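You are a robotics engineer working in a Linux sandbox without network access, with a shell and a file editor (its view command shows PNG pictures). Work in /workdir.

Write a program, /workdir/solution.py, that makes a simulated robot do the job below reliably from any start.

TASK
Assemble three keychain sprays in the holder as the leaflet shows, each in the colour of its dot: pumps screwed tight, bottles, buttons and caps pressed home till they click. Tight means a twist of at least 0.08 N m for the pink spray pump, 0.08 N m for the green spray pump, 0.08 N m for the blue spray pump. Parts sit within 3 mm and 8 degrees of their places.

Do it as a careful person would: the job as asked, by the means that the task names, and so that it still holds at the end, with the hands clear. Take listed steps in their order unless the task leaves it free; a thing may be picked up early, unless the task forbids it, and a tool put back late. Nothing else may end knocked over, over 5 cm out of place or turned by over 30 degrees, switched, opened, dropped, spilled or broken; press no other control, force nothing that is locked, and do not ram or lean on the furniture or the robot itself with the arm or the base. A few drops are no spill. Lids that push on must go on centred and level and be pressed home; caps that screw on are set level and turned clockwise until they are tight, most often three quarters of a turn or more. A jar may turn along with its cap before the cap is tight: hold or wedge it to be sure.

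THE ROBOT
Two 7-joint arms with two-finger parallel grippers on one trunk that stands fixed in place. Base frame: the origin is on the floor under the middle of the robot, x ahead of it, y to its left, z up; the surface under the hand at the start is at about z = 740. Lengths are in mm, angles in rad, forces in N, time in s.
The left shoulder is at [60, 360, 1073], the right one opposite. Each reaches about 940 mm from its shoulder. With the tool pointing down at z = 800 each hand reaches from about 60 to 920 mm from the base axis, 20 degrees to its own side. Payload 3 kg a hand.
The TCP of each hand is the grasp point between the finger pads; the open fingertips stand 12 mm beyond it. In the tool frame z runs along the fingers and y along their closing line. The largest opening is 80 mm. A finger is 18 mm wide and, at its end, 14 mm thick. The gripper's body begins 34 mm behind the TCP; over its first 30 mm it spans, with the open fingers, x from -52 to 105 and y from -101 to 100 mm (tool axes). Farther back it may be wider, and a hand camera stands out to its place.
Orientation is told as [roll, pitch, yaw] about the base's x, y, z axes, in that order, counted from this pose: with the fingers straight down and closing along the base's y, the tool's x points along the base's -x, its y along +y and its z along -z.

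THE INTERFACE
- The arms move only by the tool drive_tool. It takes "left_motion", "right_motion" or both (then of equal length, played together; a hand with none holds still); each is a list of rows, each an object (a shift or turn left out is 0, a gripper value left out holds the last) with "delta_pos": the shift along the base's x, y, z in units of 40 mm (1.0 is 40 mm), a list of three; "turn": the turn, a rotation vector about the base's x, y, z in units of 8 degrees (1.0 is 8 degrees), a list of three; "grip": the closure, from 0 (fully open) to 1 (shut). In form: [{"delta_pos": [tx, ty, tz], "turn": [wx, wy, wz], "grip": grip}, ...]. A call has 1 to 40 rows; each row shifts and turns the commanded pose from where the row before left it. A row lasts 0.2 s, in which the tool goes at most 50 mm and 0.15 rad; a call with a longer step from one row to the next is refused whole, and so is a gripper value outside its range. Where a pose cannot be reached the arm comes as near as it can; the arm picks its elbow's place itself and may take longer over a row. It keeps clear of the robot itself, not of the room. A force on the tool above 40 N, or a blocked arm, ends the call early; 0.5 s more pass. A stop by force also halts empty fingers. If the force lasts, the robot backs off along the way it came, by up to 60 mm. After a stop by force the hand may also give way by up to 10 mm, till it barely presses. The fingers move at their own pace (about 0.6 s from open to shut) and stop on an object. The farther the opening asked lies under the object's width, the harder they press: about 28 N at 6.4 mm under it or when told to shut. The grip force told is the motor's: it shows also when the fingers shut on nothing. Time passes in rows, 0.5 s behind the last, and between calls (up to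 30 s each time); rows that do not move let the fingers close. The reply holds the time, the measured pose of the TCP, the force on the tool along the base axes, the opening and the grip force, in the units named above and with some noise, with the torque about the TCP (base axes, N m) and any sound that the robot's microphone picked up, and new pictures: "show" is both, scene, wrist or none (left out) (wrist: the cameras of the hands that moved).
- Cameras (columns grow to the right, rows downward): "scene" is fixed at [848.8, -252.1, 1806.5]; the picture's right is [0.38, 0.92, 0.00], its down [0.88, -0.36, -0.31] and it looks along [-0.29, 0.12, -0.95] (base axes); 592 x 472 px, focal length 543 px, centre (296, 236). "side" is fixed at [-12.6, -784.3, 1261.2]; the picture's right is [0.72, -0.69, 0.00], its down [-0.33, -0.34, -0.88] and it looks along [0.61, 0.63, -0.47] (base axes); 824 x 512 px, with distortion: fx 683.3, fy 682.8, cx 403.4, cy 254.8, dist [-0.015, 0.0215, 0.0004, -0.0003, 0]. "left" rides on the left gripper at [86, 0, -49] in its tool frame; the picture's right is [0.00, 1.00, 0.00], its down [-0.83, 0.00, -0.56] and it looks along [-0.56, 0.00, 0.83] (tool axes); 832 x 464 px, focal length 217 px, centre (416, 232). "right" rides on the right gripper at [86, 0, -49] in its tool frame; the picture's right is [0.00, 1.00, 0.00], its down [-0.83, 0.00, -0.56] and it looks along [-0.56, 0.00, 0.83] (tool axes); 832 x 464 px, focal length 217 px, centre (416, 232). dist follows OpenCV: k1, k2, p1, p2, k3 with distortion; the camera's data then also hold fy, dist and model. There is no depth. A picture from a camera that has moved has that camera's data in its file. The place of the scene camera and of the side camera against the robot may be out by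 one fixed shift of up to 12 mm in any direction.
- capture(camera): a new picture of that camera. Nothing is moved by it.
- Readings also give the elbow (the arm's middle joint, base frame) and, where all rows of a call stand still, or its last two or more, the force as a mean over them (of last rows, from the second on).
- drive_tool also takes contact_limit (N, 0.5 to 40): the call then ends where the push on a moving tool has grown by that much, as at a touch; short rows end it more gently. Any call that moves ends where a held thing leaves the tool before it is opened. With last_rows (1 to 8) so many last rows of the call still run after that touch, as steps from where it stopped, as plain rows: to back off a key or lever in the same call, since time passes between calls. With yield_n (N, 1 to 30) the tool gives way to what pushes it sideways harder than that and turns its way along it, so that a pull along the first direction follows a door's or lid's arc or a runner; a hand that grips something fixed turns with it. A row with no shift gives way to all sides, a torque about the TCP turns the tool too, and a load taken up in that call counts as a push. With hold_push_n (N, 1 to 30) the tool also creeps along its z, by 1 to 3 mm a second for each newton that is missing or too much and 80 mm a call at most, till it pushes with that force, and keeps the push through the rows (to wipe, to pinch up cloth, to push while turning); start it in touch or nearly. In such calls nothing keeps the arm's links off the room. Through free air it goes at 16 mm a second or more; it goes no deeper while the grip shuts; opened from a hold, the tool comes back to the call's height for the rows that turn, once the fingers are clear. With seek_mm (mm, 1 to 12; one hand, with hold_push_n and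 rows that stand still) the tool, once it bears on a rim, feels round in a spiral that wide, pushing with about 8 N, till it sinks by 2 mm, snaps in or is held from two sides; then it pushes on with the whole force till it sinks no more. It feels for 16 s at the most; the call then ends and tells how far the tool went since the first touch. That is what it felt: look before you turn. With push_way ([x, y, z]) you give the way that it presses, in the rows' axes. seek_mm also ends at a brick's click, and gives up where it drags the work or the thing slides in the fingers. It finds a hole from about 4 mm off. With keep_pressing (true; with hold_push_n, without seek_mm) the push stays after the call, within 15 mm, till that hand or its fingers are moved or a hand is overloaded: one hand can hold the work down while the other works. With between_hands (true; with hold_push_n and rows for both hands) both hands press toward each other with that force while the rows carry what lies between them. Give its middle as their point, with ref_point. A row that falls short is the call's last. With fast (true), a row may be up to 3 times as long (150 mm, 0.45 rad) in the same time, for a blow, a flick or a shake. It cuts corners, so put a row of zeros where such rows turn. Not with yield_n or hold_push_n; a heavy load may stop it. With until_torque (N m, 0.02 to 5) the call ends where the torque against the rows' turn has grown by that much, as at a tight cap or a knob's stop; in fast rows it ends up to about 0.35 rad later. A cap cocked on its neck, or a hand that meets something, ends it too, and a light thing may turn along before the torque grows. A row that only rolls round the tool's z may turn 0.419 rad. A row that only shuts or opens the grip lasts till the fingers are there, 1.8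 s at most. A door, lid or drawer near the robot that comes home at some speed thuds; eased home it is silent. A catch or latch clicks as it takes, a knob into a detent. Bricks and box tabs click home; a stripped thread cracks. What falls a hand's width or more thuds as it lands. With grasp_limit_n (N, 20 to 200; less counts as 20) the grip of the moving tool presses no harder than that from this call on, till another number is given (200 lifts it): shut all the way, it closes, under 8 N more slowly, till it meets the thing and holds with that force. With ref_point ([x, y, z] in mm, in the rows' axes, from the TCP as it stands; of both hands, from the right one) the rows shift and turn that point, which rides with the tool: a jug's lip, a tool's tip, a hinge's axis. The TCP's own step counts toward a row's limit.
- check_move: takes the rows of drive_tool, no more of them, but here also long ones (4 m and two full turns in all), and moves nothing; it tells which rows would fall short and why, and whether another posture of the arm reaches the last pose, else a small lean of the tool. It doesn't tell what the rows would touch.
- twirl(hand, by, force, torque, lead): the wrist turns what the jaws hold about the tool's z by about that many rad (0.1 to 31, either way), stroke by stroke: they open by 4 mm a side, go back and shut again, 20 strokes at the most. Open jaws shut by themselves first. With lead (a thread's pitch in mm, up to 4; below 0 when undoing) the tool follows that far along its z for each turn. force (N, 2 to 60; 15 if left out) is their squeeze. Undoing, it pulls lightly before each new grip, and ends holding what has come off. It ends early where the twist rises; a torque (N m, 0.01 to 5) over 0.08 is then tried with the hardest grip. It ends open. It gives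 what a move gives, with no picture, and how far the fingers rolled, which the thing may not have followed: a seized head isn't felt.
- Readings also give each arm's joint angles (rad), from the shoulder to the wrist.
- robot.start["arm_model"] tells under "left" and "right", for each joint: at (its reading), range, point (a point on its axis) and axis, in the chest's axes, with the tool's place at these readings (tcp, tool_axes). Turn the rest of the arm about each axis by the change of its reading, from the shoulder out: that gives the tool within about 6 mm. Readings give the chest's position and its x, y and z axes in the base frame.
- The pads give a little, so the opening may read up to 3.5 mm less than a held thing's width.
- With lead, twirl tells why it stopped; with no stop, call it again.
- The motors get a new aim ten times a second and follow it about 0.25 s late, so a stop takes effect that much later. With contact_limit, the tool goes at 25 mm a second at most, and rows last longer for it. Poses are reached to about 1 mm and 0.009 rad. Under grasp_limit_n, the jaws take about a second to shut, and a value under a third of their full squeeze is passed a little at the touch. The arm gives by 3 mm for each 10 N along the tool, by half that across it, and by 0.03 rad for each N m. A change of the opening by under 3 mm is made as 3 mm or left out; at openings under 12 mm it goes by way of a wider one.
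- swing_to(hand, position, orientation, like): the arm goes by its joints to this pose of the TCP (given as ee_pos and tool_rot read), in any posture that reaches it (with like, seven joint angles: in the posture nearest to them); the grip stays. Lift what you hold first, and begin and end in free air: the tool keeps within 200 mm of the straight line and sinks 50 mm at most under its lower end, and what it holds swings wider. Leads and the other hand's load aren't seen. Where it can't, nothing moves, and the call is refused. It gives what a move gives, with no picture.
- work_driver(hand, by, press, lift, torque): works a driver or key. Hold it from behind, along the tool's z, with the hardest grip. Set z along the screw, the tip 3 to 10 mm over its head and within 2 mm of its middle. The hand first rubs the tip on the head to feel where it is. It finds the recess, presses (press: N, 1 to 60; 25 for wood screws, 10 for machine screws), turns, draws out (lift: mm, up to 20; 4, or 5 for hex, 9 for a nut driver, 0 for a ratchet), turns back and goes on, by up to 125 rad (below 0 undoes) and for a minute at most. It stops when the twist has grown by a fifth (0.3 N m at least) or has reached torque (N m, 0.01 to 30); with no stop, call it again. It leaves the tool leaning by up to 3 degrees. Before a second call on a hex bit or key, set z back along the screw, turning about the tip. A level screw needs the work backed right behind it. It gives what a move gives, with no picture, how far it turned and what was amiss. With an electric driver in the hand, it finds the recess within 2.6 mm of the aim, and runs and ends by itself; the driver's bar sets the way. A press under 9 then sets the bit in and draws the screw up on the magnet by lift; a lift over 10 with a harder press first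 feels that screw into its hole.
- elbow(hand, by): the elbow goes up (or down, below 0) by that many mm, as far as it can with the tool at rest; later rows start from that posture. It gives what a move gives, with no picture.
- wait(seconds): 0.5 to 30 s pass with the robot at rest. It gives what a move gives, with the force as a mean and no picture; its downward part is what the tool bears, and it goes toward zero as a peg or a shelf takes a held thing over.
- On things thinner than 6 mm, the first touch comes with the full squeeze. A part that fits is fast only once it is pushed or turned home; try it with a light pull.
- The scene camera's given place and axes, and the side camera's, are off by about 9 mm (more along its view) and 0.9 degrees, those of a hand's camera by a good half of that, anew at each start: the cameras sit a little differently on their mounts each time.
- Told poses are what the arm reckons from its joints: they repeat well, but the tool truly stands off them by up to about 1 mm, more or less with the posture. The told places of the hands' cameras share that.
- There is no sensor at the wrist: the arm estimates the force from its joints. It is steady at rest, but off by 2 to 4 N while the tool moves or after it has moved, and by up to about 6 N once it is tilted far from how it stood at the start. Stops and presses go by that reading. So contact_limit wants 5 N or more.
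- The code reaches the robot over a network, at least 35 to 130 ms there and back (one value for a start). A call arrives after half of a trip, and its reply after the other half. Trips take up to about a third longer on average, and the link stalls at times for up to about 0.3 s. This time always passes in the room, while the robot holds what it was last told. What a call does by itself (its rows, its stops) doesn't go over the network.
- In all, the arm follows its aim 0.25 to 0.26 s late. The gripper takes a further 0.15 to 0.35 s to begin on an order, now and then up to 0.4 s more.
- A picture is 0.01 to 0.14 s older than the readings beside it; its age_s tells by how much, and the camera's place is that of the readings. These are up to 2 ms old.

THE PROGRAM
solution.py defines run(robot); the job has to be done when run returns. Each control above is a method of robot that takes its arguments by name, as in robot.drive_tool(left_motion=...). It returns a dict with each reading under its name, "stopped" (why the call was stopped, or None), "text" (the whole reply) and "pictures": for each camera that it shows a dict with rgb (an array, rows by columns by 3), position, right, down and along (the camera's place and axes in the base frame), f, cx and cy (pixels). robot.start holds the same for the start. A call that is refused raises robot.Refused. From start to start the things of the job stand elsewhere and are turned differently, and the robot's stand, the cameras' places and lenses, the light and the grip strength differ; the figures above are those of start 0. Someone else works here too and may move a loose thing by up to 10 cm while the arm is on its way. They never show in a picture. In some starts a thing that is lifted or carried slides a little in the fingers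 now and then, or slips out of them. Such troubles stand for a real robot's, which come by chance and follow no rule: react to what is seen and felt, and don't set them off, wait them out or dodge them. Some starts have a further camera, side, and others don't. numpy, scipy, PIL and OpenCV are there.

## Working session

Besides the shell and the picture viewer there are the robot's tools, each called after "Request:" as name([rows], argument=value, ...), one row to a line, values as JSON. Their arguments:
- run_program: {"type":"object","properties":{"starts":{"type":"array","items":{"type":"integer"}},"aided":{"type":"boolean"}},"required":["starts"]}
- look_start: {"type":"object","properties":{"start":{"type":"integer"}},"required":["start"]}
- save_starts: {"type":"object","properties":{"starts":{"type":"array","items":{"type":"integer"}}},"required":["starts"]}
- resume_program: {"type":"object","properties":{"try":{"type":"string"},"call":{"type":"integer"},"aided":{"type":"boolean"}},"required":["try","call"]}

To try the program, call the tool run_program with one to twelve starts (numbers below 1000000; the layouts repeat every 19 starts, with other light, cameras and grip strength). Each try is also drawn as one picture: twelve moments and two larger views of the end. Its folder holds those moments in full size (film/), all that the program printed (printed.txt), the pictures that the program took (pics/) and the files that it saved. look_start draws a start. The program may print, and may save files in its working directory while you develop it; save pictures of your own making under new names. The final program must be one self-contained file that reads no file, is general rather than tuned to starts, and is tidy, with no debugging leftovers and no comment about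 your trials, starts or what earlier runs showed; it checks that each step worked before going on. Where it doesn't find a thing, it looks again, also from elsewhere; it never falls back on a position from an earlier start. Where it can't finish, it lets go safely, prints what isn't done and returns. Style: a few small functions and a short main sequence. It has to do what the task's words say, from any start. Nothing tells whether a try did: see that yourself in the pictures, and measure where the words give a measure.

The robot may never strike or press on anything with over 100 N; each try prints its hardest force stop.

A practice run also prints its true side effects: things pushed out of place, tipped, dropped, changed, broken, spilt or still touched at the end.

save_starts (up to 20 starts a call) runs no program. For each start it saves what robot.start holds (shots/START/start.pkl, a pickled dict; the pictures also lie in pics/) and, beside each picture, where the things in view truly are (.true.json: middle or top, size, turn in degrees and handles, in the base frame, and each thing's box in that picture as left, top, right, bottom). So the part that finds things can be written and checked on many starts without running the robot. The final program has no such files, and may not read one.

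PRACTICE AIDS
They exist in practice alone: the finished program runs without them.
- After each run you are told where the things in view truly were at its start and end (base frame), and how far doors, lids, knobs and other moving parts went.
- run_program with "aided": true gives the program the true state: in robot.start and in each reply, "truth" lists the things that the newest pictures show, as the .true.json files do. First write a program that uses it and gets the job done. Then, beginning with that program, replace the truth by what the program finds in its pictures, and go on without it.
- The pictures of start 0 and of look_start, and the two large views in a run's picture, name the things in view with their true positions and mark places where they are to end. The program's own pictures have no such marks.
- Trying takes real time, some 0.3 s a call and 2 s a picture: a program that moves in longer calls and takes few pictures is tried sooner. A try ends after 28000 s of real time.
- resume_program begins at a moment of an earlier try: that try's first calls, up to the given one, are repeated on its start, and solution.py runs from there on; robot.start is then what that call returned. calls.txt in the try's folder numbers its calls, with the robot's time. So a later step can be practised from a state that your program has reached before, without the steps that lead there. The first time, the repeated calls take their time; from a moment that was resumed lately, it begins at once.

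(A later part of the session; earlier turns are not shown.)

```bash
cd /workdir && cat src/d_arm.py src/d_parts.py
```

```text
# ------------------------------------------------------------------ the arms

SWING = np.array([0.9] * 6 + [1.7])     # the most that each joint turns in one swing (rad)


class Trouble(Exception):
    """A step did not go as it should."""


class NoWay(Trouble):
    """An arm cannot get to a pose."""


class Joints:
    """An arm's kinematics, for many postures at once."""

    def __init__(self, start, name):
        model = start['arm_model'][name]
        chest = shift(*start['chest position'])
        chest[:3, :3] = np.transpose(start['chest axes'])
        self.zero, (self.low, self.high) = np.array(model['at']), np.transpose(model['range'])
        self.points = apply(chest, model['point'])
        self.axes = model['axis'] / norm(model['axis'], axis=1, keepdims=True) @ chest[:3, :3].T
        self.cross = np.cross(np.eye(3), self.axes[:, None])
        self.tool = shift(*model['tcp'])
        self.tool[:3, :3] = Rotation.from_matrix(np.transpose(model['tool_axes'])).as_matrix()
        self.tool = chest @ self.tool

    def forward(self, postures):
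        """The tool's poses, and the joints' points and axes."""
        a = (postures - self.zero)[:, :, None, None]
        turns = np.eye(3) + np.sin(a) * self.cross + (1 - np.cos(a)) * (self.cross @ self.cross)
        T, points, axes = np.tile(np.eye(4), (len(a), 1, 1)), [], []
        for j in range(7):
            points.append(T[:, :3, :3] @ self.points[j] + T[:, :3, 3])
            axes.append(T[:, :3, :3] @ self.axes[j])
            T[:, :3, :3] = T[:, :3, :3] @ turns[:, j]
            T[:, :3, 3] = points[-1] - T[:, :3, :3] @ self.points[j]
        return T @ self.tool, np.stack(points, 1), np.stack(axes, 1)

    def solve(self, goal, seeds):
        """The postures, found from the seeds, that put the tool at the goal."""
        q = np.clip(seeds, self.low, self.high)
        for _ in range(24):
            T, points, axes = self.forward(q)
            turn = Rotation.from_matrix(goal[:3, :3] @ T[:, :3, :3].transpose(0, 2, 1)).as_rotvec()
            error = np.c_[(goal[:3, 3] - T[:, :3, 3]) / 300, turn]
            done = norm(error, axis=1) < 2e-3
            if done.all():
                break
            J = np.concatenate([np.cross(axes, T[:, None, :3, 3] - points) / 300, axes], 2)
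            step = (J @ np.linalg.solve(J.transpose(0, 2, 1) @ J + 1e-3 * np.eye(6), error[..., None]))[..., 0]
            step *= np.minimum(1, 0.5 / (np.abs(step).max(1, keepdims=True) + 1e-9))
            q = np.clip(q + step, self.low + 0.15, self.high - 0.15)
        return q[done]

    def link_gap(self, postures, solids):
        """How far the elbow, the forearm and the wrist stay from the solids."""
        _, points, axes = self.forward(postures)
        elbow, wrist = points[:, 3], points[:, 5]
        balls = [(elbow, 125), ((elbow + wrist) / 2, 105), (wrist + 65 * axes[:, 5], 70),
                 (wrist - 65 * axes[:, 5], 70), (wrist, 80)]
        return np.min([distance(centre, solids) - radius for centre, radius in balls], axis=0)


class Arm:
    def __init__(self, bench, name):
        self.bench, self.robot, self.name = bench, bench.robot, name
        self.side = 1 if name == 'left' else -1
        self.rest = shift(400, self.side * 400, 1040) @ DOWN
        self.joints = Joints(self.robot.start, name)
        self.bias = np.eye(4)       # from this arm's reckoning to the bench as both arms know it
        self.mount = inv(self.tool) @ camera_pose(self.robot.start['pictures'][name])
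        self.fix = np.eye(4)        # where the camera truly sits, against its told pose
        self.white = None           # the camera's colour cast
        self.part = None            # the part in the hand,
        self.hold = None            # the tool's pose in that part's frame,
        self.held_width = 0         # and the opening with which it was taken

    def reading(self, name):
        return np.array(self.bench.readings[f'{self.name}_{name}'], float)

    @property
    def tool(self):
        T = shift(*self.reading('ee_pos'))
        T[:3, :3] = Rotation.from_euler('xyz', self.reading('tool_rot')).as_matrix()
        return self.bias @ T @ DOWN

    @property
    def width(self):
        return float(self.reading('grip_width'))

    def load(self):
        return moved(inv(self.hold), self.part.kind.solids) if self.part else []

    def body(self):
        return moved(self.tool, PALM + fingers(self.width) + self.load())

    def look(self):
        view = View(self.robot.capture(camera=self.name)['pictures'][self.name], self.white)
        view.camera, view.tool = self.bias @ view.told @ self.fix, self.bias @ view.told @ inv(self.mount)
        view.hand = moved(view.tool, PALM[:1] + fingers(self.width))
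        return view

    def call(self, control, **arguments):
        reply = getattr(self.robot, control)(**arguments)
        self.bench.readings.update(reply)
        heard = ' '.join(line for line in reply['text'].splitlines() if line.startswith('heard'))
        self.bench.clicks += heard.count('snap')
        self.bench.pops += heard.count('pop')
        if 'blocked' in (reply['stopped'] or ''):
            raise Trouble(f'the {self.name} arm was blocked')
        if self.part and self.width < max(self.held_width - 4, self.held_width / 3):
            part, self.part = self.part, None
            raise Trouble(f'the {part} slipped out of the hand')
        return reply

    def drive(self, rows, **options):
        return self.call('drive_tool', **{f'{self.name}_motion': rows}, **options)

    def line(self, goal, speed=120, **options):
        """Go straight to a pose of the tool, and tell whether something stopped it."""
        way, turn = goal[:3, 3] - self.tool[:3, 3], turn_between(self.tool, goal)
        count = int(min(40, max(norm(way) / (0.2 * speed), norm(turn) / 6) + 1))
        row = {'delta_pos': (way / count / 40).tolist(), 'turn': (turn / count / 8).tolist()}
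        return bool(self.drive([row] * count, **options)['stopped'])

    def grip(self, opening, squeeze=200):
        if abs(opening - self.width) > 2 or opening == 0:
            self.drive([{'grip': 1 - opening / 80}], grasp_limit_n=squeeze)

    def pinch(self, part, hold, least, most):
        """Shut the fingers on a part, and check by their opening that they have it."""
        self.grip(0, part.kind.squeeze)
        if not max(least - 4, 0.6) < self.width < most + 2:
            raise Trouble(f'the fingers missed the {part}')
        self.part, self.hold, self.held_width = part, hold, self.width
        part.pose, part.fast = None, False

    def let_go(self, spare=12):
        self.part = None
        self.grip(min(self.width + spare, 80))

    def link_gap(self, postures):
        return self.joints.link_gap(postures, self.bench.furniture + moved(self.bench.other(self).rest, [RESTING_ARM]))

    def posture(self, goal, near=None):
        """An easy posture for a pose of the tool, elbow up and clear of the room, and its cost; or None."""
        near = self.reading('joint angles') if near is None else near
        toward = np.radians(heading(goal[:3, 3] - self.joints.points[0])) * self.joints.axes[0, 2]
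        seeds = [near] + [(toward - 0.6 * swivel, 0.3, swivel, 2.0, bend, 0.9, roll)
                          for swivel in (-0.7, 0, 0.7) for bend in (-1, 0, 1) for roll in (-2.6, -0.8, 1)]
        q = self.joints.solve(goal, np.array(seeds))
        q = q[np.abs(q[:, 2]) < 0.9]
        gap = self.link_gap(q) if len(q) else np.zeros(0)
        q, gap = q[gap > 5], gap[gap > 5]
        if len(q) == 0:
            return None, np.inf
        spare = np.minimum(q - self.joints.low, self.joints.high - q)
        cost = (0.3 * np.abs(q - near).max(1) + 0.5 * q[:, 2] ** 2 + 0.5 * (q[:, 0] - toward) ** 2
                + 0.15 * q[:, 4] ** 2 + np.exp(-gap / 20) + np.exp(2 - spare / 0.12).sum(1))
        return q[np.argmin(cost)], cost.min()

    def reaches(self, goal):
        return self.posture(goal)[1] < 5

    def bother(self, goal):
        """A rough cost of turning the hand to a pose; it cannot roll through the side where its camera points inward."""
        now, then = [(self.side * heading(-T[:3, 0]) - 110) % 360 for T in (self.tool, goal)]
        return abs(then - now) / 400 + (abs(then - 200) / 200) ** 4

    def way_is_free(self, start, end):
        """Whether a swing between two postures keeps clear of things, the more so away from its ends."""
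        steps = np.linspace(start, end, int(np.abs(end - start).max() / 0.02) + 3)
        tools, links, things = self.joints.forward(steps)[0], self.link_gap(steps), self.bench.obstacles(self)
        points = np.concatenate([PALM_SKIN[::3], skin(fingers(self.width) + self.load(), 8)])
        from_ends = norm(tools[:, None, :3, 3] - tools[[0, -1], :3, 3], axis=2).min(1)
        needs = gap_to(apply(tools[0], points), things, 6.3) - 0.3 + np.clip((from_ends - 40) / 6, 0, 12)
        return (links[1:].min() > min(0, links[0] - 1) and
                all(gap_to(apply(T, points), things, need + 1) > need for T, need in zip(tools[1:-1], needs[1:-1])))

    def routes(self, goal, end):
        """Lists of postures that lead to the goal: straight, then by way of higher poses, then by the place of rest."""
        yield [end]
        for height in (110, 160, 220, 280):
            over = [self.posture(shift(z=max(0, HOLDER_TOP + height - T[2, 3])) @ T, q)[0]
                    for T, q in ((self.tool, None), (goal, end))]
            yield from ([over[0], end], [over[1], end], over + [end])
        aside = self.posture(self.rest)[0]
        yield from ([aside, end], [over[0], aside, over[1], end])

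    def route_is_free(self, route):
        return all(q is not None for q in route) and all(map(self.way_is_free, [self.reading('joint angles')] + route, route))

    def swing_by_joints(self, posture, tool):
        angles = Rotation.from_matrix((tool @ DOWN)[:3, :3]).as_euler('xyz')
        return self.call('swing_to', hand=self.name, position=tool[:3, 3].tolist(), orientation=angles.tolist(),
                         like=posture.tolist())['stopped']

    def follow(self, route, goal):
        """Go through the postures in short swings, which keep to the way that was checked; go back if one is stopped."""
        postures = [self.reading('joint angles')]
        for q in route:
            postures += list(np.linspace(postures[-1], q, int((np.abs(q - postures[-1]) / SWING).max()) + 2)[1:])
        tools = self.joints.forward(np.array(postures))[0]
        tools[[0, -1]] = inv(self.bias) @ [self.tool, goal]
        for last, step in pairwise(zip(postures, tools)):
            if self.swing_by_joints(*step):
                self.swing_by_joints(*last)
                raise Trouble(f'the {self.name} arm was stopped on its way')

    def swing(self, goal):
        """Go to a pose through free air."""
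        end = self.posture(goal)[0]
        for route in islice(filter(self.route_is_free, [] if end is None else self.routes(goal, end)), 2):
            with suppress(self.robot.Refused):
                return self.follow(route, goal)
        raise NoWay(f'the {self.name} arm has no free way')

    def park(self):
        if norm((self.tool - self.rest)[:3, 3]) > 10:
            self.swing(self.rest)



# ------------------------------------------------------------------ finding the parts

CELL = 3.5


class Part:
    def __init__(self, kind, colour, where=None):
        self.kind, self.colour, self.pose = kind, colour, where
        self.fast = False       # it has clicked, or has been screwed tight
        self.fitted = False
        self.chances = 2        # to move it out of a tight corner before its turn

    def __str__(self):
        return f'{self.colour} {self.kind.name}'

    def solids(self):
        return [] if self.pose is None else moved(self.pose, self.kind.solids)


def outline(view, shapes):
    """Points on the outline of the shapes in a view, their pixels and the outline's normals there."""
    hulls, found = [], []
    for points in shapes:
        pixels = view.project(points)
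        order = cv2.convexHull(np.float32(pixels), returnPoints=False)[:, 0]
        ring = np.c_[points, pixels][np.r_[order, order[0]]]
        edges = np.diff(ring, axis=0)
        lengths = norm(edges[:, 3:], axis=1) + 1e-9
        normals = edges[:, [4, 3]] * (1, -1) / lengths[:, None]
        ends = np.cumsum(lengths)
        count = int(np.clip(ends[-1] / 2, 8, 90))
        along = (np.arange(count) + 0.5) * ends[-1] / count
        i = np.searchsorted(ends, along)
        points = ring[i + 1, :3] - edges[i, :3] * ((ends[i] - along) / lengths[i])[:, None]
        hulls.append((normals, (normals * ring[1:, 3:]).sum(1)))
        found.append(np.c_[points, view.project(points), normals[i]])
    for i, j in permutations(range(len(shapes)), 2):
        beyond = found[i][:, 3:5] + found[i][:, 5:]
        found[i] = found[i][(beyond @ hulls[j][0].T - hulls[j][1]).max(1) > 0.5]
    return np.split(np.concatenate(found), (3, 5), axis=1)


def edge_misses(view, colour, pixels, normals, reach):
    """How far out the colour's edge lies from each outline point, whether there is one, and whether that can be told."""
    line = pixels[:, None] + np.linspace(-reach, reach, 13)[:, None] * normals[:, None]
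    labels = view.labels_at(line)
    own = labels == COLOURS.index(colour)
    told = own[:, :3].any(1) | (labels[:, :7] < 0).all(1)
    edge = own[:, :4].any(1) & ~own[:, -2:].any(1)
    cover = own.mean(1)
    if reach < 3.5:
        tint = view.sample(line) @ TINTS[colour]
        inner, outer = tint[:, :5].max(1, keepdims=True), tint[:, -2:].mean(1, keepdims=True)
        share = np.clip(((tint - outer) / np.maximum(inner - outer, 1) - 0.15) / 0.7, 0, 1)
        share = np.maximum.accumulate(share[:, ::-1], axis=1)
        cover = np.where(edge, share.mean(1), cover)
    return (cover - 0.5) * 2 * reach * 13 / 12, edge, told


def best_views(part, views, others):
    """The nearest views of the part, each with the solids that may hide it and those of its colour in line with it."""
    middle, size = part.pose[None, :3, 3], max(norm(shape, axis=1).max() for shape in part.kind.shapes) + 8
    solids, chosen = [s for _, s in others], []
    for view in sorted(views, key=lambda view: norm(view.eye - middle)):
        if view.inside(view.project(middle[0]), 5 - size / 2) and len(chosen) < 6:
            front = in_the_way(middle, view.eye, solids, size)[:, 0]
            line = in_the_way(2 * middle - view.eye, view.eye, solids, size)[:, 0]
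            blockers = [s for s, hides in zip(solids, front) if hides]
            if view.sees(apply(part.pose, part.kind.shapes[0][::9]), blockers).mean() > 0.2:
                chosen.append((view, blockers, [s for (colour, s), on in zip(others, line) if on and colour == part.colour]))
    return chosen


def fit(part, views, others=(), slack=(20, 20, 20, 30, 30, 30), axes=np.eye(3), reaches=(7, 5, 3, 3)):
    """Move the part so that its outline lies on its colour's edges, and tell what share of it then does.

    slack is how far it may shift along and turn about the axes; others are (colour, solid) round it.
    """
    start, stiff, views = part.pose, 1 / np.r_[slack, 0.3], best_views(part, views, others)
    for reach in reaches:
        slopes, misses, good = [np.zeros((0, 7))], [[]], [[]]
        for view, blockers, alike in views:
            points, pixels, normals = outline(view, [apply(part.pose, shape) for shape in part.kind.shapes])
            unit = max(1, part.kind.blur * view.f / norm(view.eye - part.pose[:3, 3]))
            miss, edge, told = edge_misses(view, part.colour, pixels, normals * unit, reach)
            told &= view.sees(points, blockers) & ~in_the_way(2 * points - view.eye, view.eye, alike).any(0)
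            q = apply(inv(view.camera), points)
            slope = np.c_[normals, -(normals * q[:, :2]).sum(1) / q[:, 2]] * view.f / unit / q[:, 2:] @ view.camera[:3, :3].T
            twist = np.radians(np.cross(points - part.pose[:3, 3], slope))
            if part.kind in (PUMP, BUTTON, CAP):
                twist -= np.outer(twist @ part.pose[:3, 2], part.pose[:3, 2])
            slopes.append(np.c_[slope @ axes, twist @ axes, np.ones(len(q))][told])
            misses.append(miss[told])
            good.append(edge[told] | (reach > 3.5))
        slopes, misses, good = map(np.concatenate, (slopes, misses, good))
        gone, step = np.r_[(part.pose - start)[:3, 3] @ axes, turn_between(start, part.pose) @ axes, 0], np.zeros(7)
        for _ in range(4):
            weights = 0.5 * good / (1 + ((misses - slopes @ step) / (0.7 if reach < 3.5 else reach / 2)) ** 2)
            step = np.linalg.solve(slopes.T * weights @ slopes + np.diag(stiff ** 2),
                                   slopes.T @ (weights * misses) - stiff ** 2 * gone)
        part.pose = pose(part.pose[:3, 3] + axes @ step[:3], axes @ step[3:6]) @ shift(*-part.pose[:3, 3]) @ part.pose
    return (good * np.exp(-(misses - slopes @ step) ** 2 / 2)).sum() / (len(good) + 25)


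def tube_scores(views, middle, axes):
    """For each axis of a pump, how clearly a thin line shows where its tube would then be (0 to 1)."""
    points = middle - np.linspace(18, 66, 9)[:, None] * axes[:, None]
    total, count = np.zeros((2, len(axes)))
    for view, blockers, _ in views:
        across = np.cross(axes, middle - view.eye)
        across *= max(1, norm(middle - view.eye) / view.f) / norm(across, axis=1, keepdims=True)
        strip = points[:, :, None] + np.arange(-5, 6)[:, None] * across[:, None, None]
        grey = np.log(view.sample(view.project(strip)).mean(-1) + 8)
        left, right = grey[..., 3:-3] - grey[..., :-6], grey[..., 3:-3] - grey[..., 6:]
        ridge = np.maximum(np.minimum(left, right), -0.6 * np.maximum(left, right)).max(-1)
        seen = view.sees(points.reshape(-1, 3), blockers).reshape(ridge.shape)
        total += (np.clip(ridge / 0.12, 0, 1) * seen).sum(1)
        count += seen.sum(1)
    return total / (count + 5)


def variants(part, views, others):
    """The poses about the part's middle that its main piece cannot tell apart, each with what else speaks for it."""
    T, middle = part.pose, part.pose[:3, 3]
    if part.kind is PUMP and T[2, 2] < 0.9:
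        poses = np.array([pose(middle, (0, 0, yaw)) @ spin(y=tilt) for yaw in range(0, 360, 4) for tilt in (90, 80, 100)])
        scores = tube_scores(best_views(part, views, others), middle, poses[:, :3, 2]).reshape(-1, 3) * (1, 0.8, 0.8)
        best = scores.max(1)
        peaks = np.flatnonzero(best == ndimage.maximum_filter1d(best, 15, mode='wrap'))
        return [(poses[3 * i + scores[i].argmax()], 0.4 * min(best[i], 0.8) - 0.2) for i in sorted(peaks, key=best.item)[-3:]]
    if part.kind is COLLAR:
        poses = [T @ spin(z=yaw) for yaw in range(0, 360, 5)]
        tabs = np.array([apply(U, list(product((15, 17, 19), (-2, 0, 2), [0]))) for U in poses])
        cover = [(view.labels_at(view.project(tabs)) == COLOURS.index(part.colour)).mean(1) for view in views]
        return [(poses[np.argmax(np.sum(cover, axis=0))], 0)]
    return [(T, 0)] + [(T @ spin(x=180), 0)] * (part.kind is BOTTLE)


def trial(part, guess, views, others):
    """How well the part, near a guessed pose, explains the views, and its pose then."""
    part, results = Part(part.kind, part.colour, guess), []
    if part.kind in (PUMP, COLLAR):
        fit(part, views, others, slack=(20, 20, 20, 1, 1, 1), reaches=(7, 4))
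    for part.pose, bonus in variants(part, views, others):
        share = fit(part, views, others, slack=(20, 20, 20) + (2 if part.kind is PUMP else 10,) * 3)
        results.append((share + bonus, part.pose))
    return max(results, key=first)


def coloured_space(bench, views):
    """For each colour, the points over the table that show it in nearly all views that see them."""
    grid = np.mgrid[-231:225:CELL, -548:540:CELL, -25:34:CELL].reshape(3, -1).T
    points, votes, space = apply(bench.origin, grid), np.zeros((4, len(grid)), np.uint8), {}
    for view in views:
        votes[view.labels_at(view.project(points)), np.arange(len(grid))] += 1
    for number, colour in enumerate(COLOURS):
        some = points[votes[number] >= min(3, len(views))]
        some = some[(distance(some, bench.furniture) > 1) & (distance(some, moved(bench.origin, LEAFLET + CLUTTER)) > 7)]
        yes, no = np.zeros((2, len(some)))
        for view in views:
            labels, seen = view.labels_at(view.project(some)), view.sees(some, bench.screens)
            yes += seen & (labels == number)
            no += seen & (labels < 0)
        space[colour] = some[(yes >= 2) & (no <= 0.2 * yes)]
    return space


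def halves(clump):
    along = (clump - clump.mean(0)) @ np.linalg.eigh(np.cov(clump.T))[1][:, -1]
    return [clump[along < 0], clump[along >= 0]] if np.ptp(along) > 40 and len(clump) < 900 else []


def clumps(points):
    """The connected groups of points, and the halves of those that may be two small parts that touch."""
    if len(points) == 0:
        return []
    cells = tuple(np.int_((points - points.min(0)) / (1.1 * CELL)).T)
    filled = np.zeros(np.max(cells, axis=1) + 1, bool)
    filled[cells] = True
    numbers = ndimage.label(filled)[0][cells]
    found = [points[numbers == n] for n in np.flatnonzero(np.bincount(numbers) >= 8)]
    return found + [half for clump in found for half in halves(clump)]


def guesses(kind, clump):
    """The few resting poses in which the kind of part best fills a clump."""
    solids = kind.solids[:len(kind.shapes)]
    volume = sum(2 * s.half[2] * (4 * s.half[0] * s.half[1] - 0.86 * s.radius ** 2) for s in solids) / CELL ** 3
    if not 0.25 < len(clump) / volume < 8:
        return []
    thin = max(1, len(clump) // 300)
    points, ranked = clump[::thin], []
    for tilt in (90,) if kind is PUMP else (0, 90):
        tries = []
        for yaw in range(0, 180 if tilt else 90 if kind.square else 1, 15):
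            T = pose(points.mean(0), (0, 0, yaw)) @ spin(y=tilt)
            for reach in (8, 4, 1):
                inside = distance(points, moved(T, solids)) < reach
                T[:3, 3] = points[inside].mean(0) if inside.any() else T[:3, 3]
            common = min(inside.sum() * thin, volume)
            tries.append((common / (len(clump) + volume - common), T))
        ranked.append(max(tries, key=first))
    best = max(ranked, key=first)[0]
    return [T for overlap, T in ranked if overlap > max(0.2, 0.7 * best)]


def search(bench, views):
    """Give each part that has no pose the clump of its colour which it explains best."""
    for colour, space in coloured_space(bench, views).items():
        kin, tried = [part for part in bench.parts if part.colour == colour], {}
        while True:
            space = space[distance(space, [s for part in kin for s in part.solids()]) > 4]
            options = []
            for part, clump in product([part for part in kin if part.pose is None], clumps(space)):
                key = str(part), clump.tobytes()
                if key not in tried:
                    tried[key] = [trial(part, T, views, bench.round(part)) for T in guesses(part.kind, clump)]
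                options += [(share, T, part) for share, T in tried[key]]
            share, T, part = max(options, key=first, default=(0, None, None))
            if share < 0.33:
                break
            part.pose, part.share = T, share
            part.rival = max([s for s, U, p in options if p is not part and norm(U[:3, 3] - T[:3, 3]) < 12], default=0)
            part.flip = max([s for s, U, p in options if p is part and (angle(U[:3, 2], T[:3, 2]) > 40 or norm(U[:3, 3] - T[:3, 3]) > 12)], default=0)
```

```bash
cd /workdir && cat src/e_bench.py src/f_grasp.py
```

```text
# ------------------------------------------------------------------ the bench

class Bench:
    """The robot's two arms and what is known about the things in front of them."""

    def __init__(self, robot):
        self.robot, self.readings = robot, dict(robot.start)
        self.arms = [Arm(self, 'left'), Arm(self, 'right')]
        self.origin = None      # where the holder was found,
        self.holder = None      # and where it is now
        self.dots = {}
        self.floor = self.fixtures = self.furniture = self.screens = []
        self.surveys = self.clicks = self.pops = 0
        self.parts = [Part(kind, colour) for kind in KINDS for colour in COLOURS]

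    def other(self, arm):
        return self.arms[arm is self.arms[0]]

    def nearest_arms(self, part):
        return sorted(self.arms, key=lambda arm: -arm.side * part.pose[1, 3])

    def things(self, but=None):
        """What stands on or round the table."""
        return self.fixtures + [s for part in self.parts if part is not but for s in part.solids()]

    def obstacles(self, arm):
        return self.floor + self.things() + self.other(arm).body()

    def seat(self, part):
        return self.holder @ shift(0, self.dots[part.colour][1], part.kind.seat) @ spin(z=180)

    def round(self, part):
        """What may hide the part in a picture, each solid with its colour."""
        return ([(None, s) for s in self.screens] +
                [(p.colour, s) for p in self.parts if p is not part for s in p.solids()[:len(p.kind.shapes)]])

    def set_origin(self, origin):
        self.origin = self.holder = origin
        self.floor = moved(origin, [TABLE, MAT])
        self.set_holder(origin)
        for arm in self.arms:
            arm.rest[1, 3] = origin[1, 3] - 50 + arm.side * 470

    def set_holder(self, holder):
        for part in self.parts:
            part.pose = holder @ inv(self.holder) @ part.pose if part.fitted else part.pose
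        self.holder = holder
        self.screens = moved(holder, [HOLDER]) + moved(self.origin, RACK + LEAFLET + CLUTTER)
        self.fixtures = self.screens + moved(self.origin, [WALL] + POSTS)
        self.furniture = self.floor + self.fixtures


def find_holder(bench):
    """Find the row of dots in the first pictures, or else in new ones from higher up."""
    def views():
        pictures = bench.robot.start['pictures']
        yield from (View(pictures[name]) for name in ('right', 'left', 'scene'))
        for (x, y), arm in product(((480, 180), (400, 260), (560, 160)), bench.arms):
            arm.swing(shift(x, arm.side * y, 1020) @ DOWN)
            yield arm.look()

    row = next(filter(None, map(dot_row, views())), None)
    if row is None:
        raise Trouble('the holder was not found')
    bench.set_origin(row[0])
    bench.dots = {colour: (-DOT_TO_POCKET, DOT_PITCH * i, 0) for i, colour in enumerate(row[1], -1)}


def track_holder(bench, views):
    """Follow the holder, which slides on the mat when it is pushed, by those of its dots that show."""
    rows = [row[0] for row in map(dot_row, views) if row and norm((row[0] - bench.holder)[:2, 3]) > 12]
    if len(rows) > 2:
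        bench.set_holder(shift(z=bench.holder[2, 3] - HOLDER_TOP) @ rows[0])
    solids = [s for part in bench.parts for s in part.solids()[:len(part.kind.shapes)]]
    solids += [s for arm in bench.arms for s in moved(arm.tool, arm.load())]
    slopes, misses = [], []
    for colour, (x, y, _) in bench.dots.items():
        dot = apply(bench.holder, (x, y, 0))
        pixels = [dot_pixel(view, colour, dot, 12, solids) for view in views]
        seen = [view.on_level(pixel, dot[2]) for view, pixel in zip(views, pixels) if pixel is not None]
        if seen:
            slopes += [(1, 0, -np.radians(y)), (0, 1, np.radians(x))]
            misses += list((np.median(seen, axis=0) - dot) @ bench.holder[:3, :2])
    if misses:
        stiff = np.diag([1, 1, 2]) * (0.15 if np.abs(misses).max() > 1.7 else 1.7)
        x, y, yaw = np.linalg.lstsq(np.r_[stiff, slopes], np.r_[0, 0, 0, misses])[0]
        bench.set_holder(bench.holder @ pose((x, y, 0), (0, 0, yaw)))


def view_from(arm, tools):
    """A picture from the first of the poses that the arm can take."""
    arm.grip(80)
    for tool in islice((T for T in tools if room([T], 80, arm.bench.obstacles(arm)) > 10 and arm.reaches(T)), 3):
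        with suppress(NoWay):
            arm.swing(tool)
            return arm.look()
    raise NoWay(f'the {arm.name} arm finds no place to look from')


def tour(bench, arm):
    """Pictures of the arm's half of the bench and of the holder, from all sides and each time from a little elsewhere."""
    views, (dx, dy, height) = [], ((0, 0, 180), (25, 40, 200), (-20, -30, 195))[bench.surveys % 3]
    bench.other(arm).park()
    for x, y, yaw in ((-170, 270, 0), (-150, 0, 0), (-40, -120, 65), (160, 250, 180), (100, 430, -85), (-70, 190, -65)):
        eye = bench.origin @ shift(x + dx, arm.side * (y + dy), height)
        with suppress(NoWay):
            views.append(view_from(arm, eye @ spin(z=arm.side * (yaw + np.array([0, 25, -25, 50, -50]))) @ shift(x=86) @ DOWN))
    return views


def measure_holder(bench, tours):
    """Calibrate both hand cameras on the holder's dots, and make the arms agree on where it stands."""
    found = [calibrate(views, bench.holder, bench.dots) for views in tours]
    if any(result is None for result in found):
        raise Trouble("the holder's dots were not seen well enough")
    (_, left), (_, right) = found
    bench.set_origin(pose((left + right)[:3, 3] / 2, turn_between(left, right) / 2) @ shift(*-left[:3, 3]) @ left)
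    for arm, views, (fix, holder) in zip(bench.arms, tours, found):
        arm.fix, arm.bias = fix, shift(*(bench.holder - holder)[:3, 3])
        arm.white = np.median([view.white for view in views], axis=0)
        for view in views:
            view.camera = arm.bias @ view.camera


def survey(bench):
    """Look over the whole bench and find every part that is not fitted yet."""
    if bench.origin is None:
        find_holder(bench)
    tours = [tour(bench, arm) for arm in bench.arms]
    bench.surveys += 1
    if bench.arms[0].white is None:
        measure_holder(bench, tours)
    for part in bench.parts:
        part.pose = part.pose if part.fitted else None
    views = tours[0] + tours[1]
    track_holder(bench, views)
    for colour in COLOURS:
        part = next((part for part in bench.parts if part.colour == colour and not part.fitted), None)
        if part and bench.surveys > 1:
            share, T = trial(part, bench.seat(part), views, bench.round(part))
            part.pose = T if share > 0.5 and abs(T[2, 3] - bench.seat(part)[2, 3] - 3) < 5 else None
            part.fitted = part.fast and part.pose is not None
    search(bench, views)


# ------------------------------------------------------------------ choosing a grasp

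# The use is to 'fit' the part, to 'pass' it to the other hand, or only to 'move' it to where it can be taken better.
# reach is the open tool's pose in the part's frame, and hold the same once the fingers have shut.
Grasp = namedtuple('Grasp', 'cost use reach hold opening')
APPROACH = 45
TUBE = 3.3


def from_top(tips, roll):
    return spin(z=roll) @ shift(z=tips + 12) @ DOWN


def rolls(kind):
    return range(0, 360, 90 if kind.square else 10)


@cache
def square_grasps(kind):
    """The grasps that hold a part squarely: from its top to fit it, and from its side or foot to pass it on."""
    found = [(0.4 * higher + kind.faces_dot * min(abs(roll - 180) / 25, 2.5), 'fit',
              from_top(kind.tips + higher, roll), kind.width)
             for roll in rolls(kind) for higher in ((0,) if kind is COLLAR else (0, 4))]
    for roll, lean, (depth, cost) in product(rolls(kind), range(75, 181, 15), ((9, 0), (7, 0.2), (5, 0.6))):
        hold = spin(z=roll) @ spin(y=-lean) @ DOWN @ shift(z=depth - 12)
        top = apply(hold, [(-9, 0, 12), (9, 0, 12)])[:, 2].max()
        for lower in {PUMP: (0, 15), COLLAR: ()}.get(kind, [0]):
            found.append((2 + cost + abs(lean - 90) / 60 + lower / 15, 'pass', shift(z=kind.split - lower - top) @ hold,
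                          TUBE if kind is PUMP else kind.width))
    return [Grasp(cost + tight, use, hold, hold, max(width + spare, 13))
            for cost, use, hold, width in found for spare, tight in ((14, 0), (8, 1))]


def handles(kind):
    """Where a part can be pinched at all: a cost, a frame whose y is the closing line, and whether it may roll."""
    half = kind.solids[0].half
    spots = [(abs(share), share * half[2]) for share in (-0.6, 0, 0.6)]
    spots += {PUMP: [(0.5, -28), (1, -40), (1.5, -52), (2, -64)], BOTTLE: [(1, 44)]}.get(kind, [])
    found = [(cost, shift(z=z) @ spin(z=roll), not kind.square) for cost, z in spots for roll in rolls(kind)[::1 if kind.square else 3]]
    if kind not in (BOTTLE, COLLAR):
        points = [(7, 0, 3)] if kind is PUMP else [(0, 0, 0), (half[0] - 4, 0, 0)]
        found += [(1 + point[0] / half[0], spin(z=roll) @ shift(*point) @ spin(x=side), False)
                  for point in points for roll in range(0, 360, 30) for side in (90, -90)]
    return map(np.array, zip(*found))


def crowding(bench, part, tools, openings):
    """A cost, for each of many poses of the hand, of leaning and of coming near things; high where it would touch."""
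    tips = ROUGH_FINGERS + np.sign(ROUGH_FINGERS) * (0, 0.5, 0) * np.reshape(openings, (-1, 1, 1))
    hand = np.concatenate([apply(tools, ROUGH_PALM), apply(tools, tips)], 1)
    gap, over = gap_to(hand, bench.things(part), 12), gap_to(hand, bench.floor, 2)
    faults = np.clip([3 - gap, 1.3 - over, 40 * (tools[:, 2, 2] + 0.6)], 0, None).sum(0)
    return 5 * (1 + tools[:, 2, 2]) + 5 * np.exp(-np.maximum(gap, 0) / 4) + 3 * faults


def square_options(bench, part):
    grasps = [grasp for grasp in square_grasps(part.kind) if part.pose[2, :3] @ grasp.reach[:3, 2] < -0.6]
    if not grasps:
        return []
    costs, _, reaches, _, openings = map(np.array, zip(*grasps))
    costs += crowding(bench, part, part.pose @ reaches, openings)
    return [grasp._replace(cost=cost) for cost, grasp in zip(costs, grasps) if cost < 7]


def loose_options(bench, part):
    """Grasps for a part in a tight corner, found by trial; the fingers may meet it askew and draw it in as they shut."""
    base, frames, rolling = handles(part.kind)
    own, random = skin(part.kind.solids, part.kind.width / 7), np.random.default_rng(bench.surveys)
    low, high = np.array([(-20, -1000, -6, 2.5, -40, -33), (20, 1000, 6, 9, 40, 33)])

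    def build(i, x):
        roll, lean, aside, depth, skew, offset = x.T
        hold = frames[i] @ spin(z=roll * rolling[i]) @ spin(y=lean) @ DOWN @ shift(aside, 0, depth - 12)
        return hold @ spin(z=skew) @ shift(y=offset), hold

    def rate(i, x):
        reach, hold = build(i, x)
        between = apply(inv(reach), own)
        swept = (np.abs(between[..., 0]) < 11) & (between[..., 2] < 14)
        opening = np.maximum(2 * (np.abs(between[..., 1]) * swept).max(1) + 9, 13)
        sunk = -gap_to(apply(part.pose @ reach @ inv(hold), own[::7]), bench.floor + bench.things(part), 0)
        cost = (base[i] + (x[:, 2] / 6) ** 2 + ((9 - x[:, 3]) / 5) ** 2 + np.abs(x[:, 4]) / 15 + np.abs(x[:, 5]) / 12
                + 3 * np.clip([sunk - 4, opening - 79], 0, None).sum(0))
        return cost + crowding(bench, part, part.pose @ reach, opening), opening

    i, x = random.integers(len(frames), size=20000), random.uniform(low, high, (20000, 6))
    x[:, 4:] *= random.random((len(x), 2)) < 0.6
    down = np.flatnonzero((part.pose @ build(i, x)[0])[:, 2, 2] < -0.65)[:2000]
    costs = rate(i[down], x[down])[0]
    keep = np.argsort(costs)[:200]
    i, x, costs = i[down][keep], x[down][keep], costs[keep]
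    for scale in np.geomspace(1.5, 0.25, 50):
        step = random.normal(size=x.shape) * (7, 7, 3, 2, 10, 8) * scale * (random.random(x.shape) < 0.5)
        tried = np.clip(x + step, low, high)
        new = rate(i, tried)[0]
        x[new < costs], costs = tried[new < costs], np.minimum(new, costs)
    return [Grasp(cost, 'move', reach, hold, opening)
            for cost, reach, hold, opening in zip(costs, *build(i, x), rate(i, x)[1]) if cost < 14 and opening <= 80]


@cache
def hand_skin(opening):
    return np.concatenate([skin(fingers(opening), 4), PALM_SKIN])


def room(tools, opening, solids, within=15):
    """The least gap between the solids and the hand in these poses."""
    return gap_to(apply(np.array(tools), hand_skin(round(opening))), solids, within).min()


def can_reach(arm, part, tool, opening, back=APPROACH):
    """Whether the hand can come along its fingers to a pose by the part."""
    way, solids = tool @ shift(z=-np.linspace(0, back, 6)), arm.bench.things(part)
    return (room(way[:1], opening, arm.bench.floor, 1) > 0.7 and room(way, opening, solids, 3) > 2 and
            room(way[-1:], opening, solids, 7) > 6.5 and arm.reaches(way[0]) and arm.reaches(way[-1]))


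def way_out(bench, part, tool, hold, width):
    """The poses by which a part is taken into the open: straight back, or sideways from under something."""
    solids, load = bench.things(part), skin(moved(inv(hold), part.kind.solids), 4)
    for back, far, turn in product((14, 35, 85), (0, 35, 70), range(0, 360, 45)):
        start = tool @ shift(z=-back)
        aside = shift(*spin(z=turn)[:3, 0] * far) @ start
        way = np.array([start + (aside - start) * share for share in (0.25, 0.5, 0.75)] + list(shift(z=np.arange(0, 76, 15)) @ aside))
        if (far or not turn) and gap_to(apply(way, load), solids, 2).min() > 1.5 and room(way, width, solids, 2) > 1.5:
            return [start] + [aside] * (far > 0) + [shift(z=50) @ aside]


def best_seat(arm, part, hold):
    """The part's pose on its seat, turned as suits the hand best; or None."""
    seats = arm.bench.seat(part) @ spin(z=np.arange(0, 1 if part.kind.faces_dot else 360, 90))
    costs = crowding(arm.bench, part, seats @ hold, part.kind.width + 12) + [arm.bother(seat @ hold) for seat in seats]
    return next((seat for seat in seats[np.argsort(costs)] if can_reach(arm, part, seat @ hold, part.kind.width + 12, 70)), None)


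def meeting(giver, part, hold):
    """Where the hands pass a part over the mat, both leaning alike: the giver's pose and the taker's hold; or None."""
    bench, kind = giver.bench, part.kind
    taker, solids = bench.other(giver), bench.floor + bench.things(part)
    lean = spin(x=taker.side * min(angle(hold[:3, 2], (0, 0, -1)) / 2, 86)) @ spin(z=taker.side * 90) @ DOWN
    roll = min(rolls(kind), key=lambda roll: (lean @ inv(hold) @ from_top(0, roll))[0, 0])
    giving = moved(hold, PALM + fingers(TUBE if kind is PUMP else kind.width))
    takes = from_top(np.arange(max(kind.tips, kind.split + 1.5), kind.solids[0].half[2] - 3, 0.5)[:24], roll)
    take = next((take for take in takes if room([take], kind.width + 10, giving, 2) > 1.3), None)
    if take is None:
        return None
    for z, x, y in product((100, 130, 160, 200), (-80, -120, -30), (0, -80, 80)):
        give = shift(bench.origin[0, 3] + x, y, HOLDER_TOP + z) @ lean
        where = give @ inv(hold)
        poses = where @ take, give, where @ take @ shift(z=-APPROACH), give @ shift(z=-APPROACH)
        if room(poses, kind.width + 10, solids) > 12 and gap_to(skin(moved(where, kind.solids), 6), solids) > 15:
            if taker.reaches(poses[0]) and giver.reaches(give) and taker.reaches(poses[2]):
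                return give, take


def workable(arm, part, grasp):
    """Whether the arm can take the part so, bring it out, and do with it what the grasp is for."""
    tool = part.pose @ grasp.reach
    if (room([grasp.reach], grasp.opening, part.kind.solids, 1) < 0.5 or not can_reach(arm, part, tool, grasp.opening)
            or not way_out(arm.bench, part, tool, grasp.hold, min(grasp.opening, part.kind.width))):
        return False
    if grasp.use == 'pass':
        place = meeting(arm, part, grasp.hold)
        return place is not None and best_seat(arm.bench.other(arm), part, place[1]) is not None
    return grasp.use == 'move' or best_seat(arm, part, grasp.hold) is not None


def choose(bench, part, grasps):
    """The best arm and grasp, out of some, for the part as it lies; or None."""
    options = [(grasp.cost + handicap + arm.bother(part.pose @ grasp.reach), arm, grasp)
               for arm, handicap in zip(bench.nearest_arms(part), (0, 1.5)) for grasp in grasps
               if norm(part.pose[:3, 3] - arm.joints.points[0]) < 940]
    return next(((arm, grasp) for _, arm, grasp in sorted(options, key=first)[:120] if workable(arm, part, grasp)), None)
```

```bash
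cd /workdir && cat src/g_look.py
```

```text
# ------------------------------------------------------------------ looking closely

def resting(kind, T):
    """The pose, turned about the part's middle, in which it would lie still on a level surface."""
    ways = [spin(z=round(heading(T[2]) / 90) * 90 if kind.square else heading(T[2]))[:3, 0]] * (kind is not COLLAR)
    ways += [(0, 0, 1)] * (kind is not PUMP) + [(0, 0, -1)] * (kind not in (PUMP, BOTTLE))
    up = T[:3, :3] @ max(ways, key=T[2, :3].dot)
    axis = np.cross(up, (0, 0, 1))
    return pose(T[:3, 3], axis / (norm(axis) + 1e-9) * angle(up, (0, 0, 1))) @ shift(*-T[:3, 3]) @ T


def settle(bench, part, views):
    """Fit the part to the views as lying flat on the mat or the table, where it nearly does."""
    kind = part.kind
    if not kind.square and abs(part.pose[2, 2]) < 0.8:
        part.pose = part.pose @ spin(z=heading(part.pose[2]))
    level = resting(kind, part.pose)
    if norm(turn_between(part.pose, level)) < min(12, 4 + 50 / kind.solids[0].half[2]):
        bottom = apply(level, corners(kind.solids[0]))[:, 2].min()
        drop = min([bottom - s.pose[2, 3] - s.half[2] for s in bench.floor], key=abs)
        part.pose = shift(z=-drop * (drop < 3)) @ level
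        fit(part, views, bench.round(part), slack=(9, 9, 0.01 if drop < 3 else 9, 0.01, 0.01, 9), reaches=(4, 3))


def viewpoints(arm, part, views):
    """Poses of the tool from which its camera has a close view of the part that is unlike those taken; best first."""
    middle = part.pose[:3, 3]
    points, blockers = apply(part.pose, corners(part.kind.solids[0])[::3]), [s for _, s in arm.bench.round(part)]
    options = []
    for yaw, height, back in product(range(0, 360, 20), (40, 70, 100, 135), (0, 45, -45)):
        tool = shift(*middle) @ spin(z=yaw) @ shift(-back, 0, height + part.kind.width / 2) @ DOWN
        way = (tool @ arm.mount)[:3, 3] - middle
        alike = sum(np.exp(-(angle(way, view.eye - middle) / 50) ** 2) for view in views)
        hidden = in_the_way(points, middle + way, blockers).any(0).mean()
        options.append((norm(way) / 50 + 3 * alike + 4 * hidden + arm.bother(tool) + (back < 0), tool))
    return [tool for _, tool in sorted(options, key=first)]


def side_views(arm):
    """A picture by the other arm of the held part, from the side on which a swivel in the fingers shows; or none."""
    other, lower_end, views = arm.bench.other(arm), apply(arm.tool @ inv(arm.hold), (0, 0, -20)), []
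    tools = [shift(*lower_end) @ spin(z=heading(arm.tool[:3, 1]) + side + aside) @ shift(-back, 0, height) @ spin(y=-lean) @ DOWN
             for back, height, lean in ((170, 45, 25), (200, 70, 25), (250, 70, 0)) for aside in (25, -25, 0) for side in (0, 180)]
    with suppress(NoWay):
        views.append(view_from(other, sorted(tools, key=lambda tool: other.side * (lower_end - tool[:3, 3])[1] > 20)))
    other.park()
    return views


def is_there(bench, part, views):
    """Whether the part's colour shows where the views see the inside of its main piece."""
    points, blockers = apply(part.pose, 0.75 * corners(part.kind.solids[0])), [s for _, s in bench.round(part)]
    labels = np.concatenate([view.labels_at(view.project(points))[view.sees(points, blockers)] for view in views])
    return len(labels) < 10 or np.mean(labels == COLOURS.index(part.colour)) > 0.55


def aligned(bench, part, view):
    """The part's pose, shifted across a view till it matches that one picture."""
    others, part, view = bench.round(part), Part(part.kind, part.colour, part.pose), copy(view)
    view.hand = []
    fit(part, [view], others, slack=(1, 1, 0.1, 0.1, 0.1, 0.1), axes=view.camera[:3, :3], reaches=(3, 3))
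    return part.pose


def hollow(bench, part, views):
    """How sure the views are (-1 to 1) that a cup's open end is where its pose has it, and not at its other end."""
    end, hole, lip = part.kind.mouth
    ring = spin(z=np.arange(0, 360, 30))[:, :3, 0]
    ring /= np.abs(ring).max(1, keepdims=True) ** (0.8 * part.kind.square)
    total = weight = 0
    hollow.raw = []
    for view, sign in product(views, (1, -1)):
        T = aligned(bench, part, view)
        points = apply(T, np.array([ring * r + (0, 0, sign * end) for r in (lip, hole, 0.65 * hole, 0.3 * hole)]))
        facing = np.cos(np.radians(angle(view.eye - points[0].mean(0), sign * end * T[:3, 2])))
        if facing > 0.4 and view.sees(points.reshape(-1, 3), [s for _, s in bench.round(part)]).all():
            light = np.log(view.sample(view.project(points)).mean(-1) + 8)
            darker = (np.quantile(light[0], 0.3) - np.quantile(light[1:], 0.12)) / 0.13
            uneven = np.ptp(np.quantile(light[1:], (0.1, 0.9))) / 0.065     # a cap is too clear to be dark inside
            hollow.raw.append((sign, round(float(uneven if part.kind is CAP else darker), 1)))
            total += sign * facing * np.clip((uneven if part.kind is CAP else darker) - 1, -1, 1)
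            weight += facing
    return total / (weight + 0.5)


def nozzle(view, T, colour):
    """How far from its x the pale nozzle of a button shows in a view, and how well the view faces it (0 if not at all)."""
    turns = heading(apply(inv(T), view.eye)) + np.arange(-70, 71, 2)
    rich = view.richness(apply(T @ spin(z=turns), [(6.7, 0, z) for z in np.arange(-5, 3.5, 0.75)]), colour)
    rich = ndimage.uniform_filter(np.clip(rich / np.quantile(rich, 0.7), 0, 1), 3)
    paler = rich[:, 1:-6] - rich[:, 6:-1]
    paler = paler[:, np.argmax(np.maximum(paler - 0.5 * paler.max(), 0).sum(0))]
    spots = ndimage.label(paler > 0.5 * paler.max())[0]
    spot = spots == spots[np.argmax(paler)]
    turn = np.average(turns[spot], weights=np.clip(paler[spot] / paler.max() - 0.5, 1e-9, 0.25))
    nozzle.info = round(paler.max(), 2)
    return turn, (paler.max() > 0.5 and not spot[[0, -1]].any()) * np.cos(np.radians(turn - turns.mean()))


def locate(bench, part, views):
    """Fit the part to close views, and tell whether it is there."""
    middle, starts = part.pose[:3, 3], [part.pose]
    if part.kind in (BUTTON, CAP):
        starts += [shift(*middle)] + [pose(middle, (0, 0, yaw)) @ spin(y=90) for yaw in range(0, 180, 30)]
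    share, part.pose = max([trial(part, T, views, bench.round(part)) for T in starts], key=first)
    part.share = share
    settle(bench, part, views)
    return share > 0.4 and is_there(bench, part, views)


def orient(arm, part, views):
    """Settle which end of a cup is its top, and where an upright button's nozzle points; tell whether that is sure.

    A standing cap is taken to be the right way up; if it is not, that is felt when it is fitted.
    """
    bench = arm.bench
    while part.kind.mouth:
        sure = part.pose[2, 2] if part.kind is CAP and abs(part.pose[2, 2]) > 0.7 else hollow(bench, part, views)
        part.pose = part.pose @ spin(x=180 * (sure < 0))
        if abs(sure) > 0.4:
            if part.kind is not BUTTON or part.pose[2, 2] < 0.7:
                break
            turn, seen = max((nozzle(view, aligned(bench, part, view), part.colour) for view in views), key=itemgetter(1))
            if seen:
                part.pose = part.pose @ spin(z=turn)
                break
        if len(views) == 7:
            return part.kind is CAP
        views.append(view_from(arm, viewpoints(arm, part, views)))
        if not locate(bench, part, views):
            raise Trouble(f'the {part} has been moved')
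    return True


def inspect(arm, part):
    """Measure from close by how the part lies, following it if it has been moved, and return the views."""
    bench = arm.bench
    bench.other(arm).park()
    for _ in range(2):
        views = []
        for _ in range(2):
            views.append(view_from(arm, viewpoints(arm, part, views)))
        if locate(bench, part, views):
            return views
        part.pose = None
        search(bench, views)
        if part.pose is None:
            break
    raise Trouble(f'the {part} is not where it was')


def measure_hold(arm, views):
    """Measure how the part sits in the fingers, in which it may have slid or swivelled; tell how far it has moved."""
    kind, tool, others, results = arm.part.kind, arm.tool, arm.bench.round(arm.part), []
    for view in views:
        view.hand = view.hand + moved(tool, fingers(arm.width))
    ray = apply(inv(tool), views[0].eye) - inv(arm.hold)[:3, 3]
    axes = (tool @ spin(y=np.degrees(np.arctan2(ray[0], ray[2]))))[:3, :3]
    for swivel, sunk in product((0, 12, -12, 24, -24), (0, 6)):
        held = Part(kind, arm.part.colour, tool @ shift(z=sunk) @ spin(y=swivel) @ inv(arm.hold))
        if kind is COLLAR:
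            held.pose = variants(held, views, others)[0][0]
        share = fit(held, views, others, (4, 0.8, 4 if views[1:] else 0.6, 0.2, 2, 0.2), axes, (9, 7, 5, 3, 3))
        results.append((share - abs(swivel) / 120 - sunk / 60, held.pose))
    share, held.pose = max(results, key=first)
    if share < 0.2:
        raise Trouble(f'the {held} does not show in the hand')
    if kind is PUMP and arm.width > 2 * TUBE and views[1:]:
        middle = held.pose[:3, 3]
        poses = pose(middle, np.outer(np.arange(-15, 15.5, 0.5), tool[:3, 1])) @ shift(*-middle) @ held.pose
        scores = tube_scores([(views[-1], [], [])], middle, poses[:, :3, 2])
        plain = np.flatnonzero(scores > 0.85 * scores.max())
        measure_hold.tube = scores.round(2)
        held.pose = poses[int(np.median(plain))] if scores.max() > 0.3 else held.pose
    if kind is COLLAR:
        fit(held, views, others, (0.5, 0.5, 0.5, 0.2, 0.2, 9), tool[:3, :3], (4, 3))
    points, before, turn = hull(*kind.solids), arm.hold, 0
    slide = norm(apply(held.pose, points) - apply(tool @ inv(arm.hold), points), axis=1).max()
    if kind is BUTTON and not views[1:]:
        turn, seen = nozzle(views[0], aligned(arm.bench, held, views[0]), held.colour)
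        turn *= seen > 0
    arm.hold = spin(z=-turn) @ (inv(held.pose) @ tool if slide > 3 or views[1:] else arm.hold)
    measure_hold.info = share, arm.hold, before
    return slide
```

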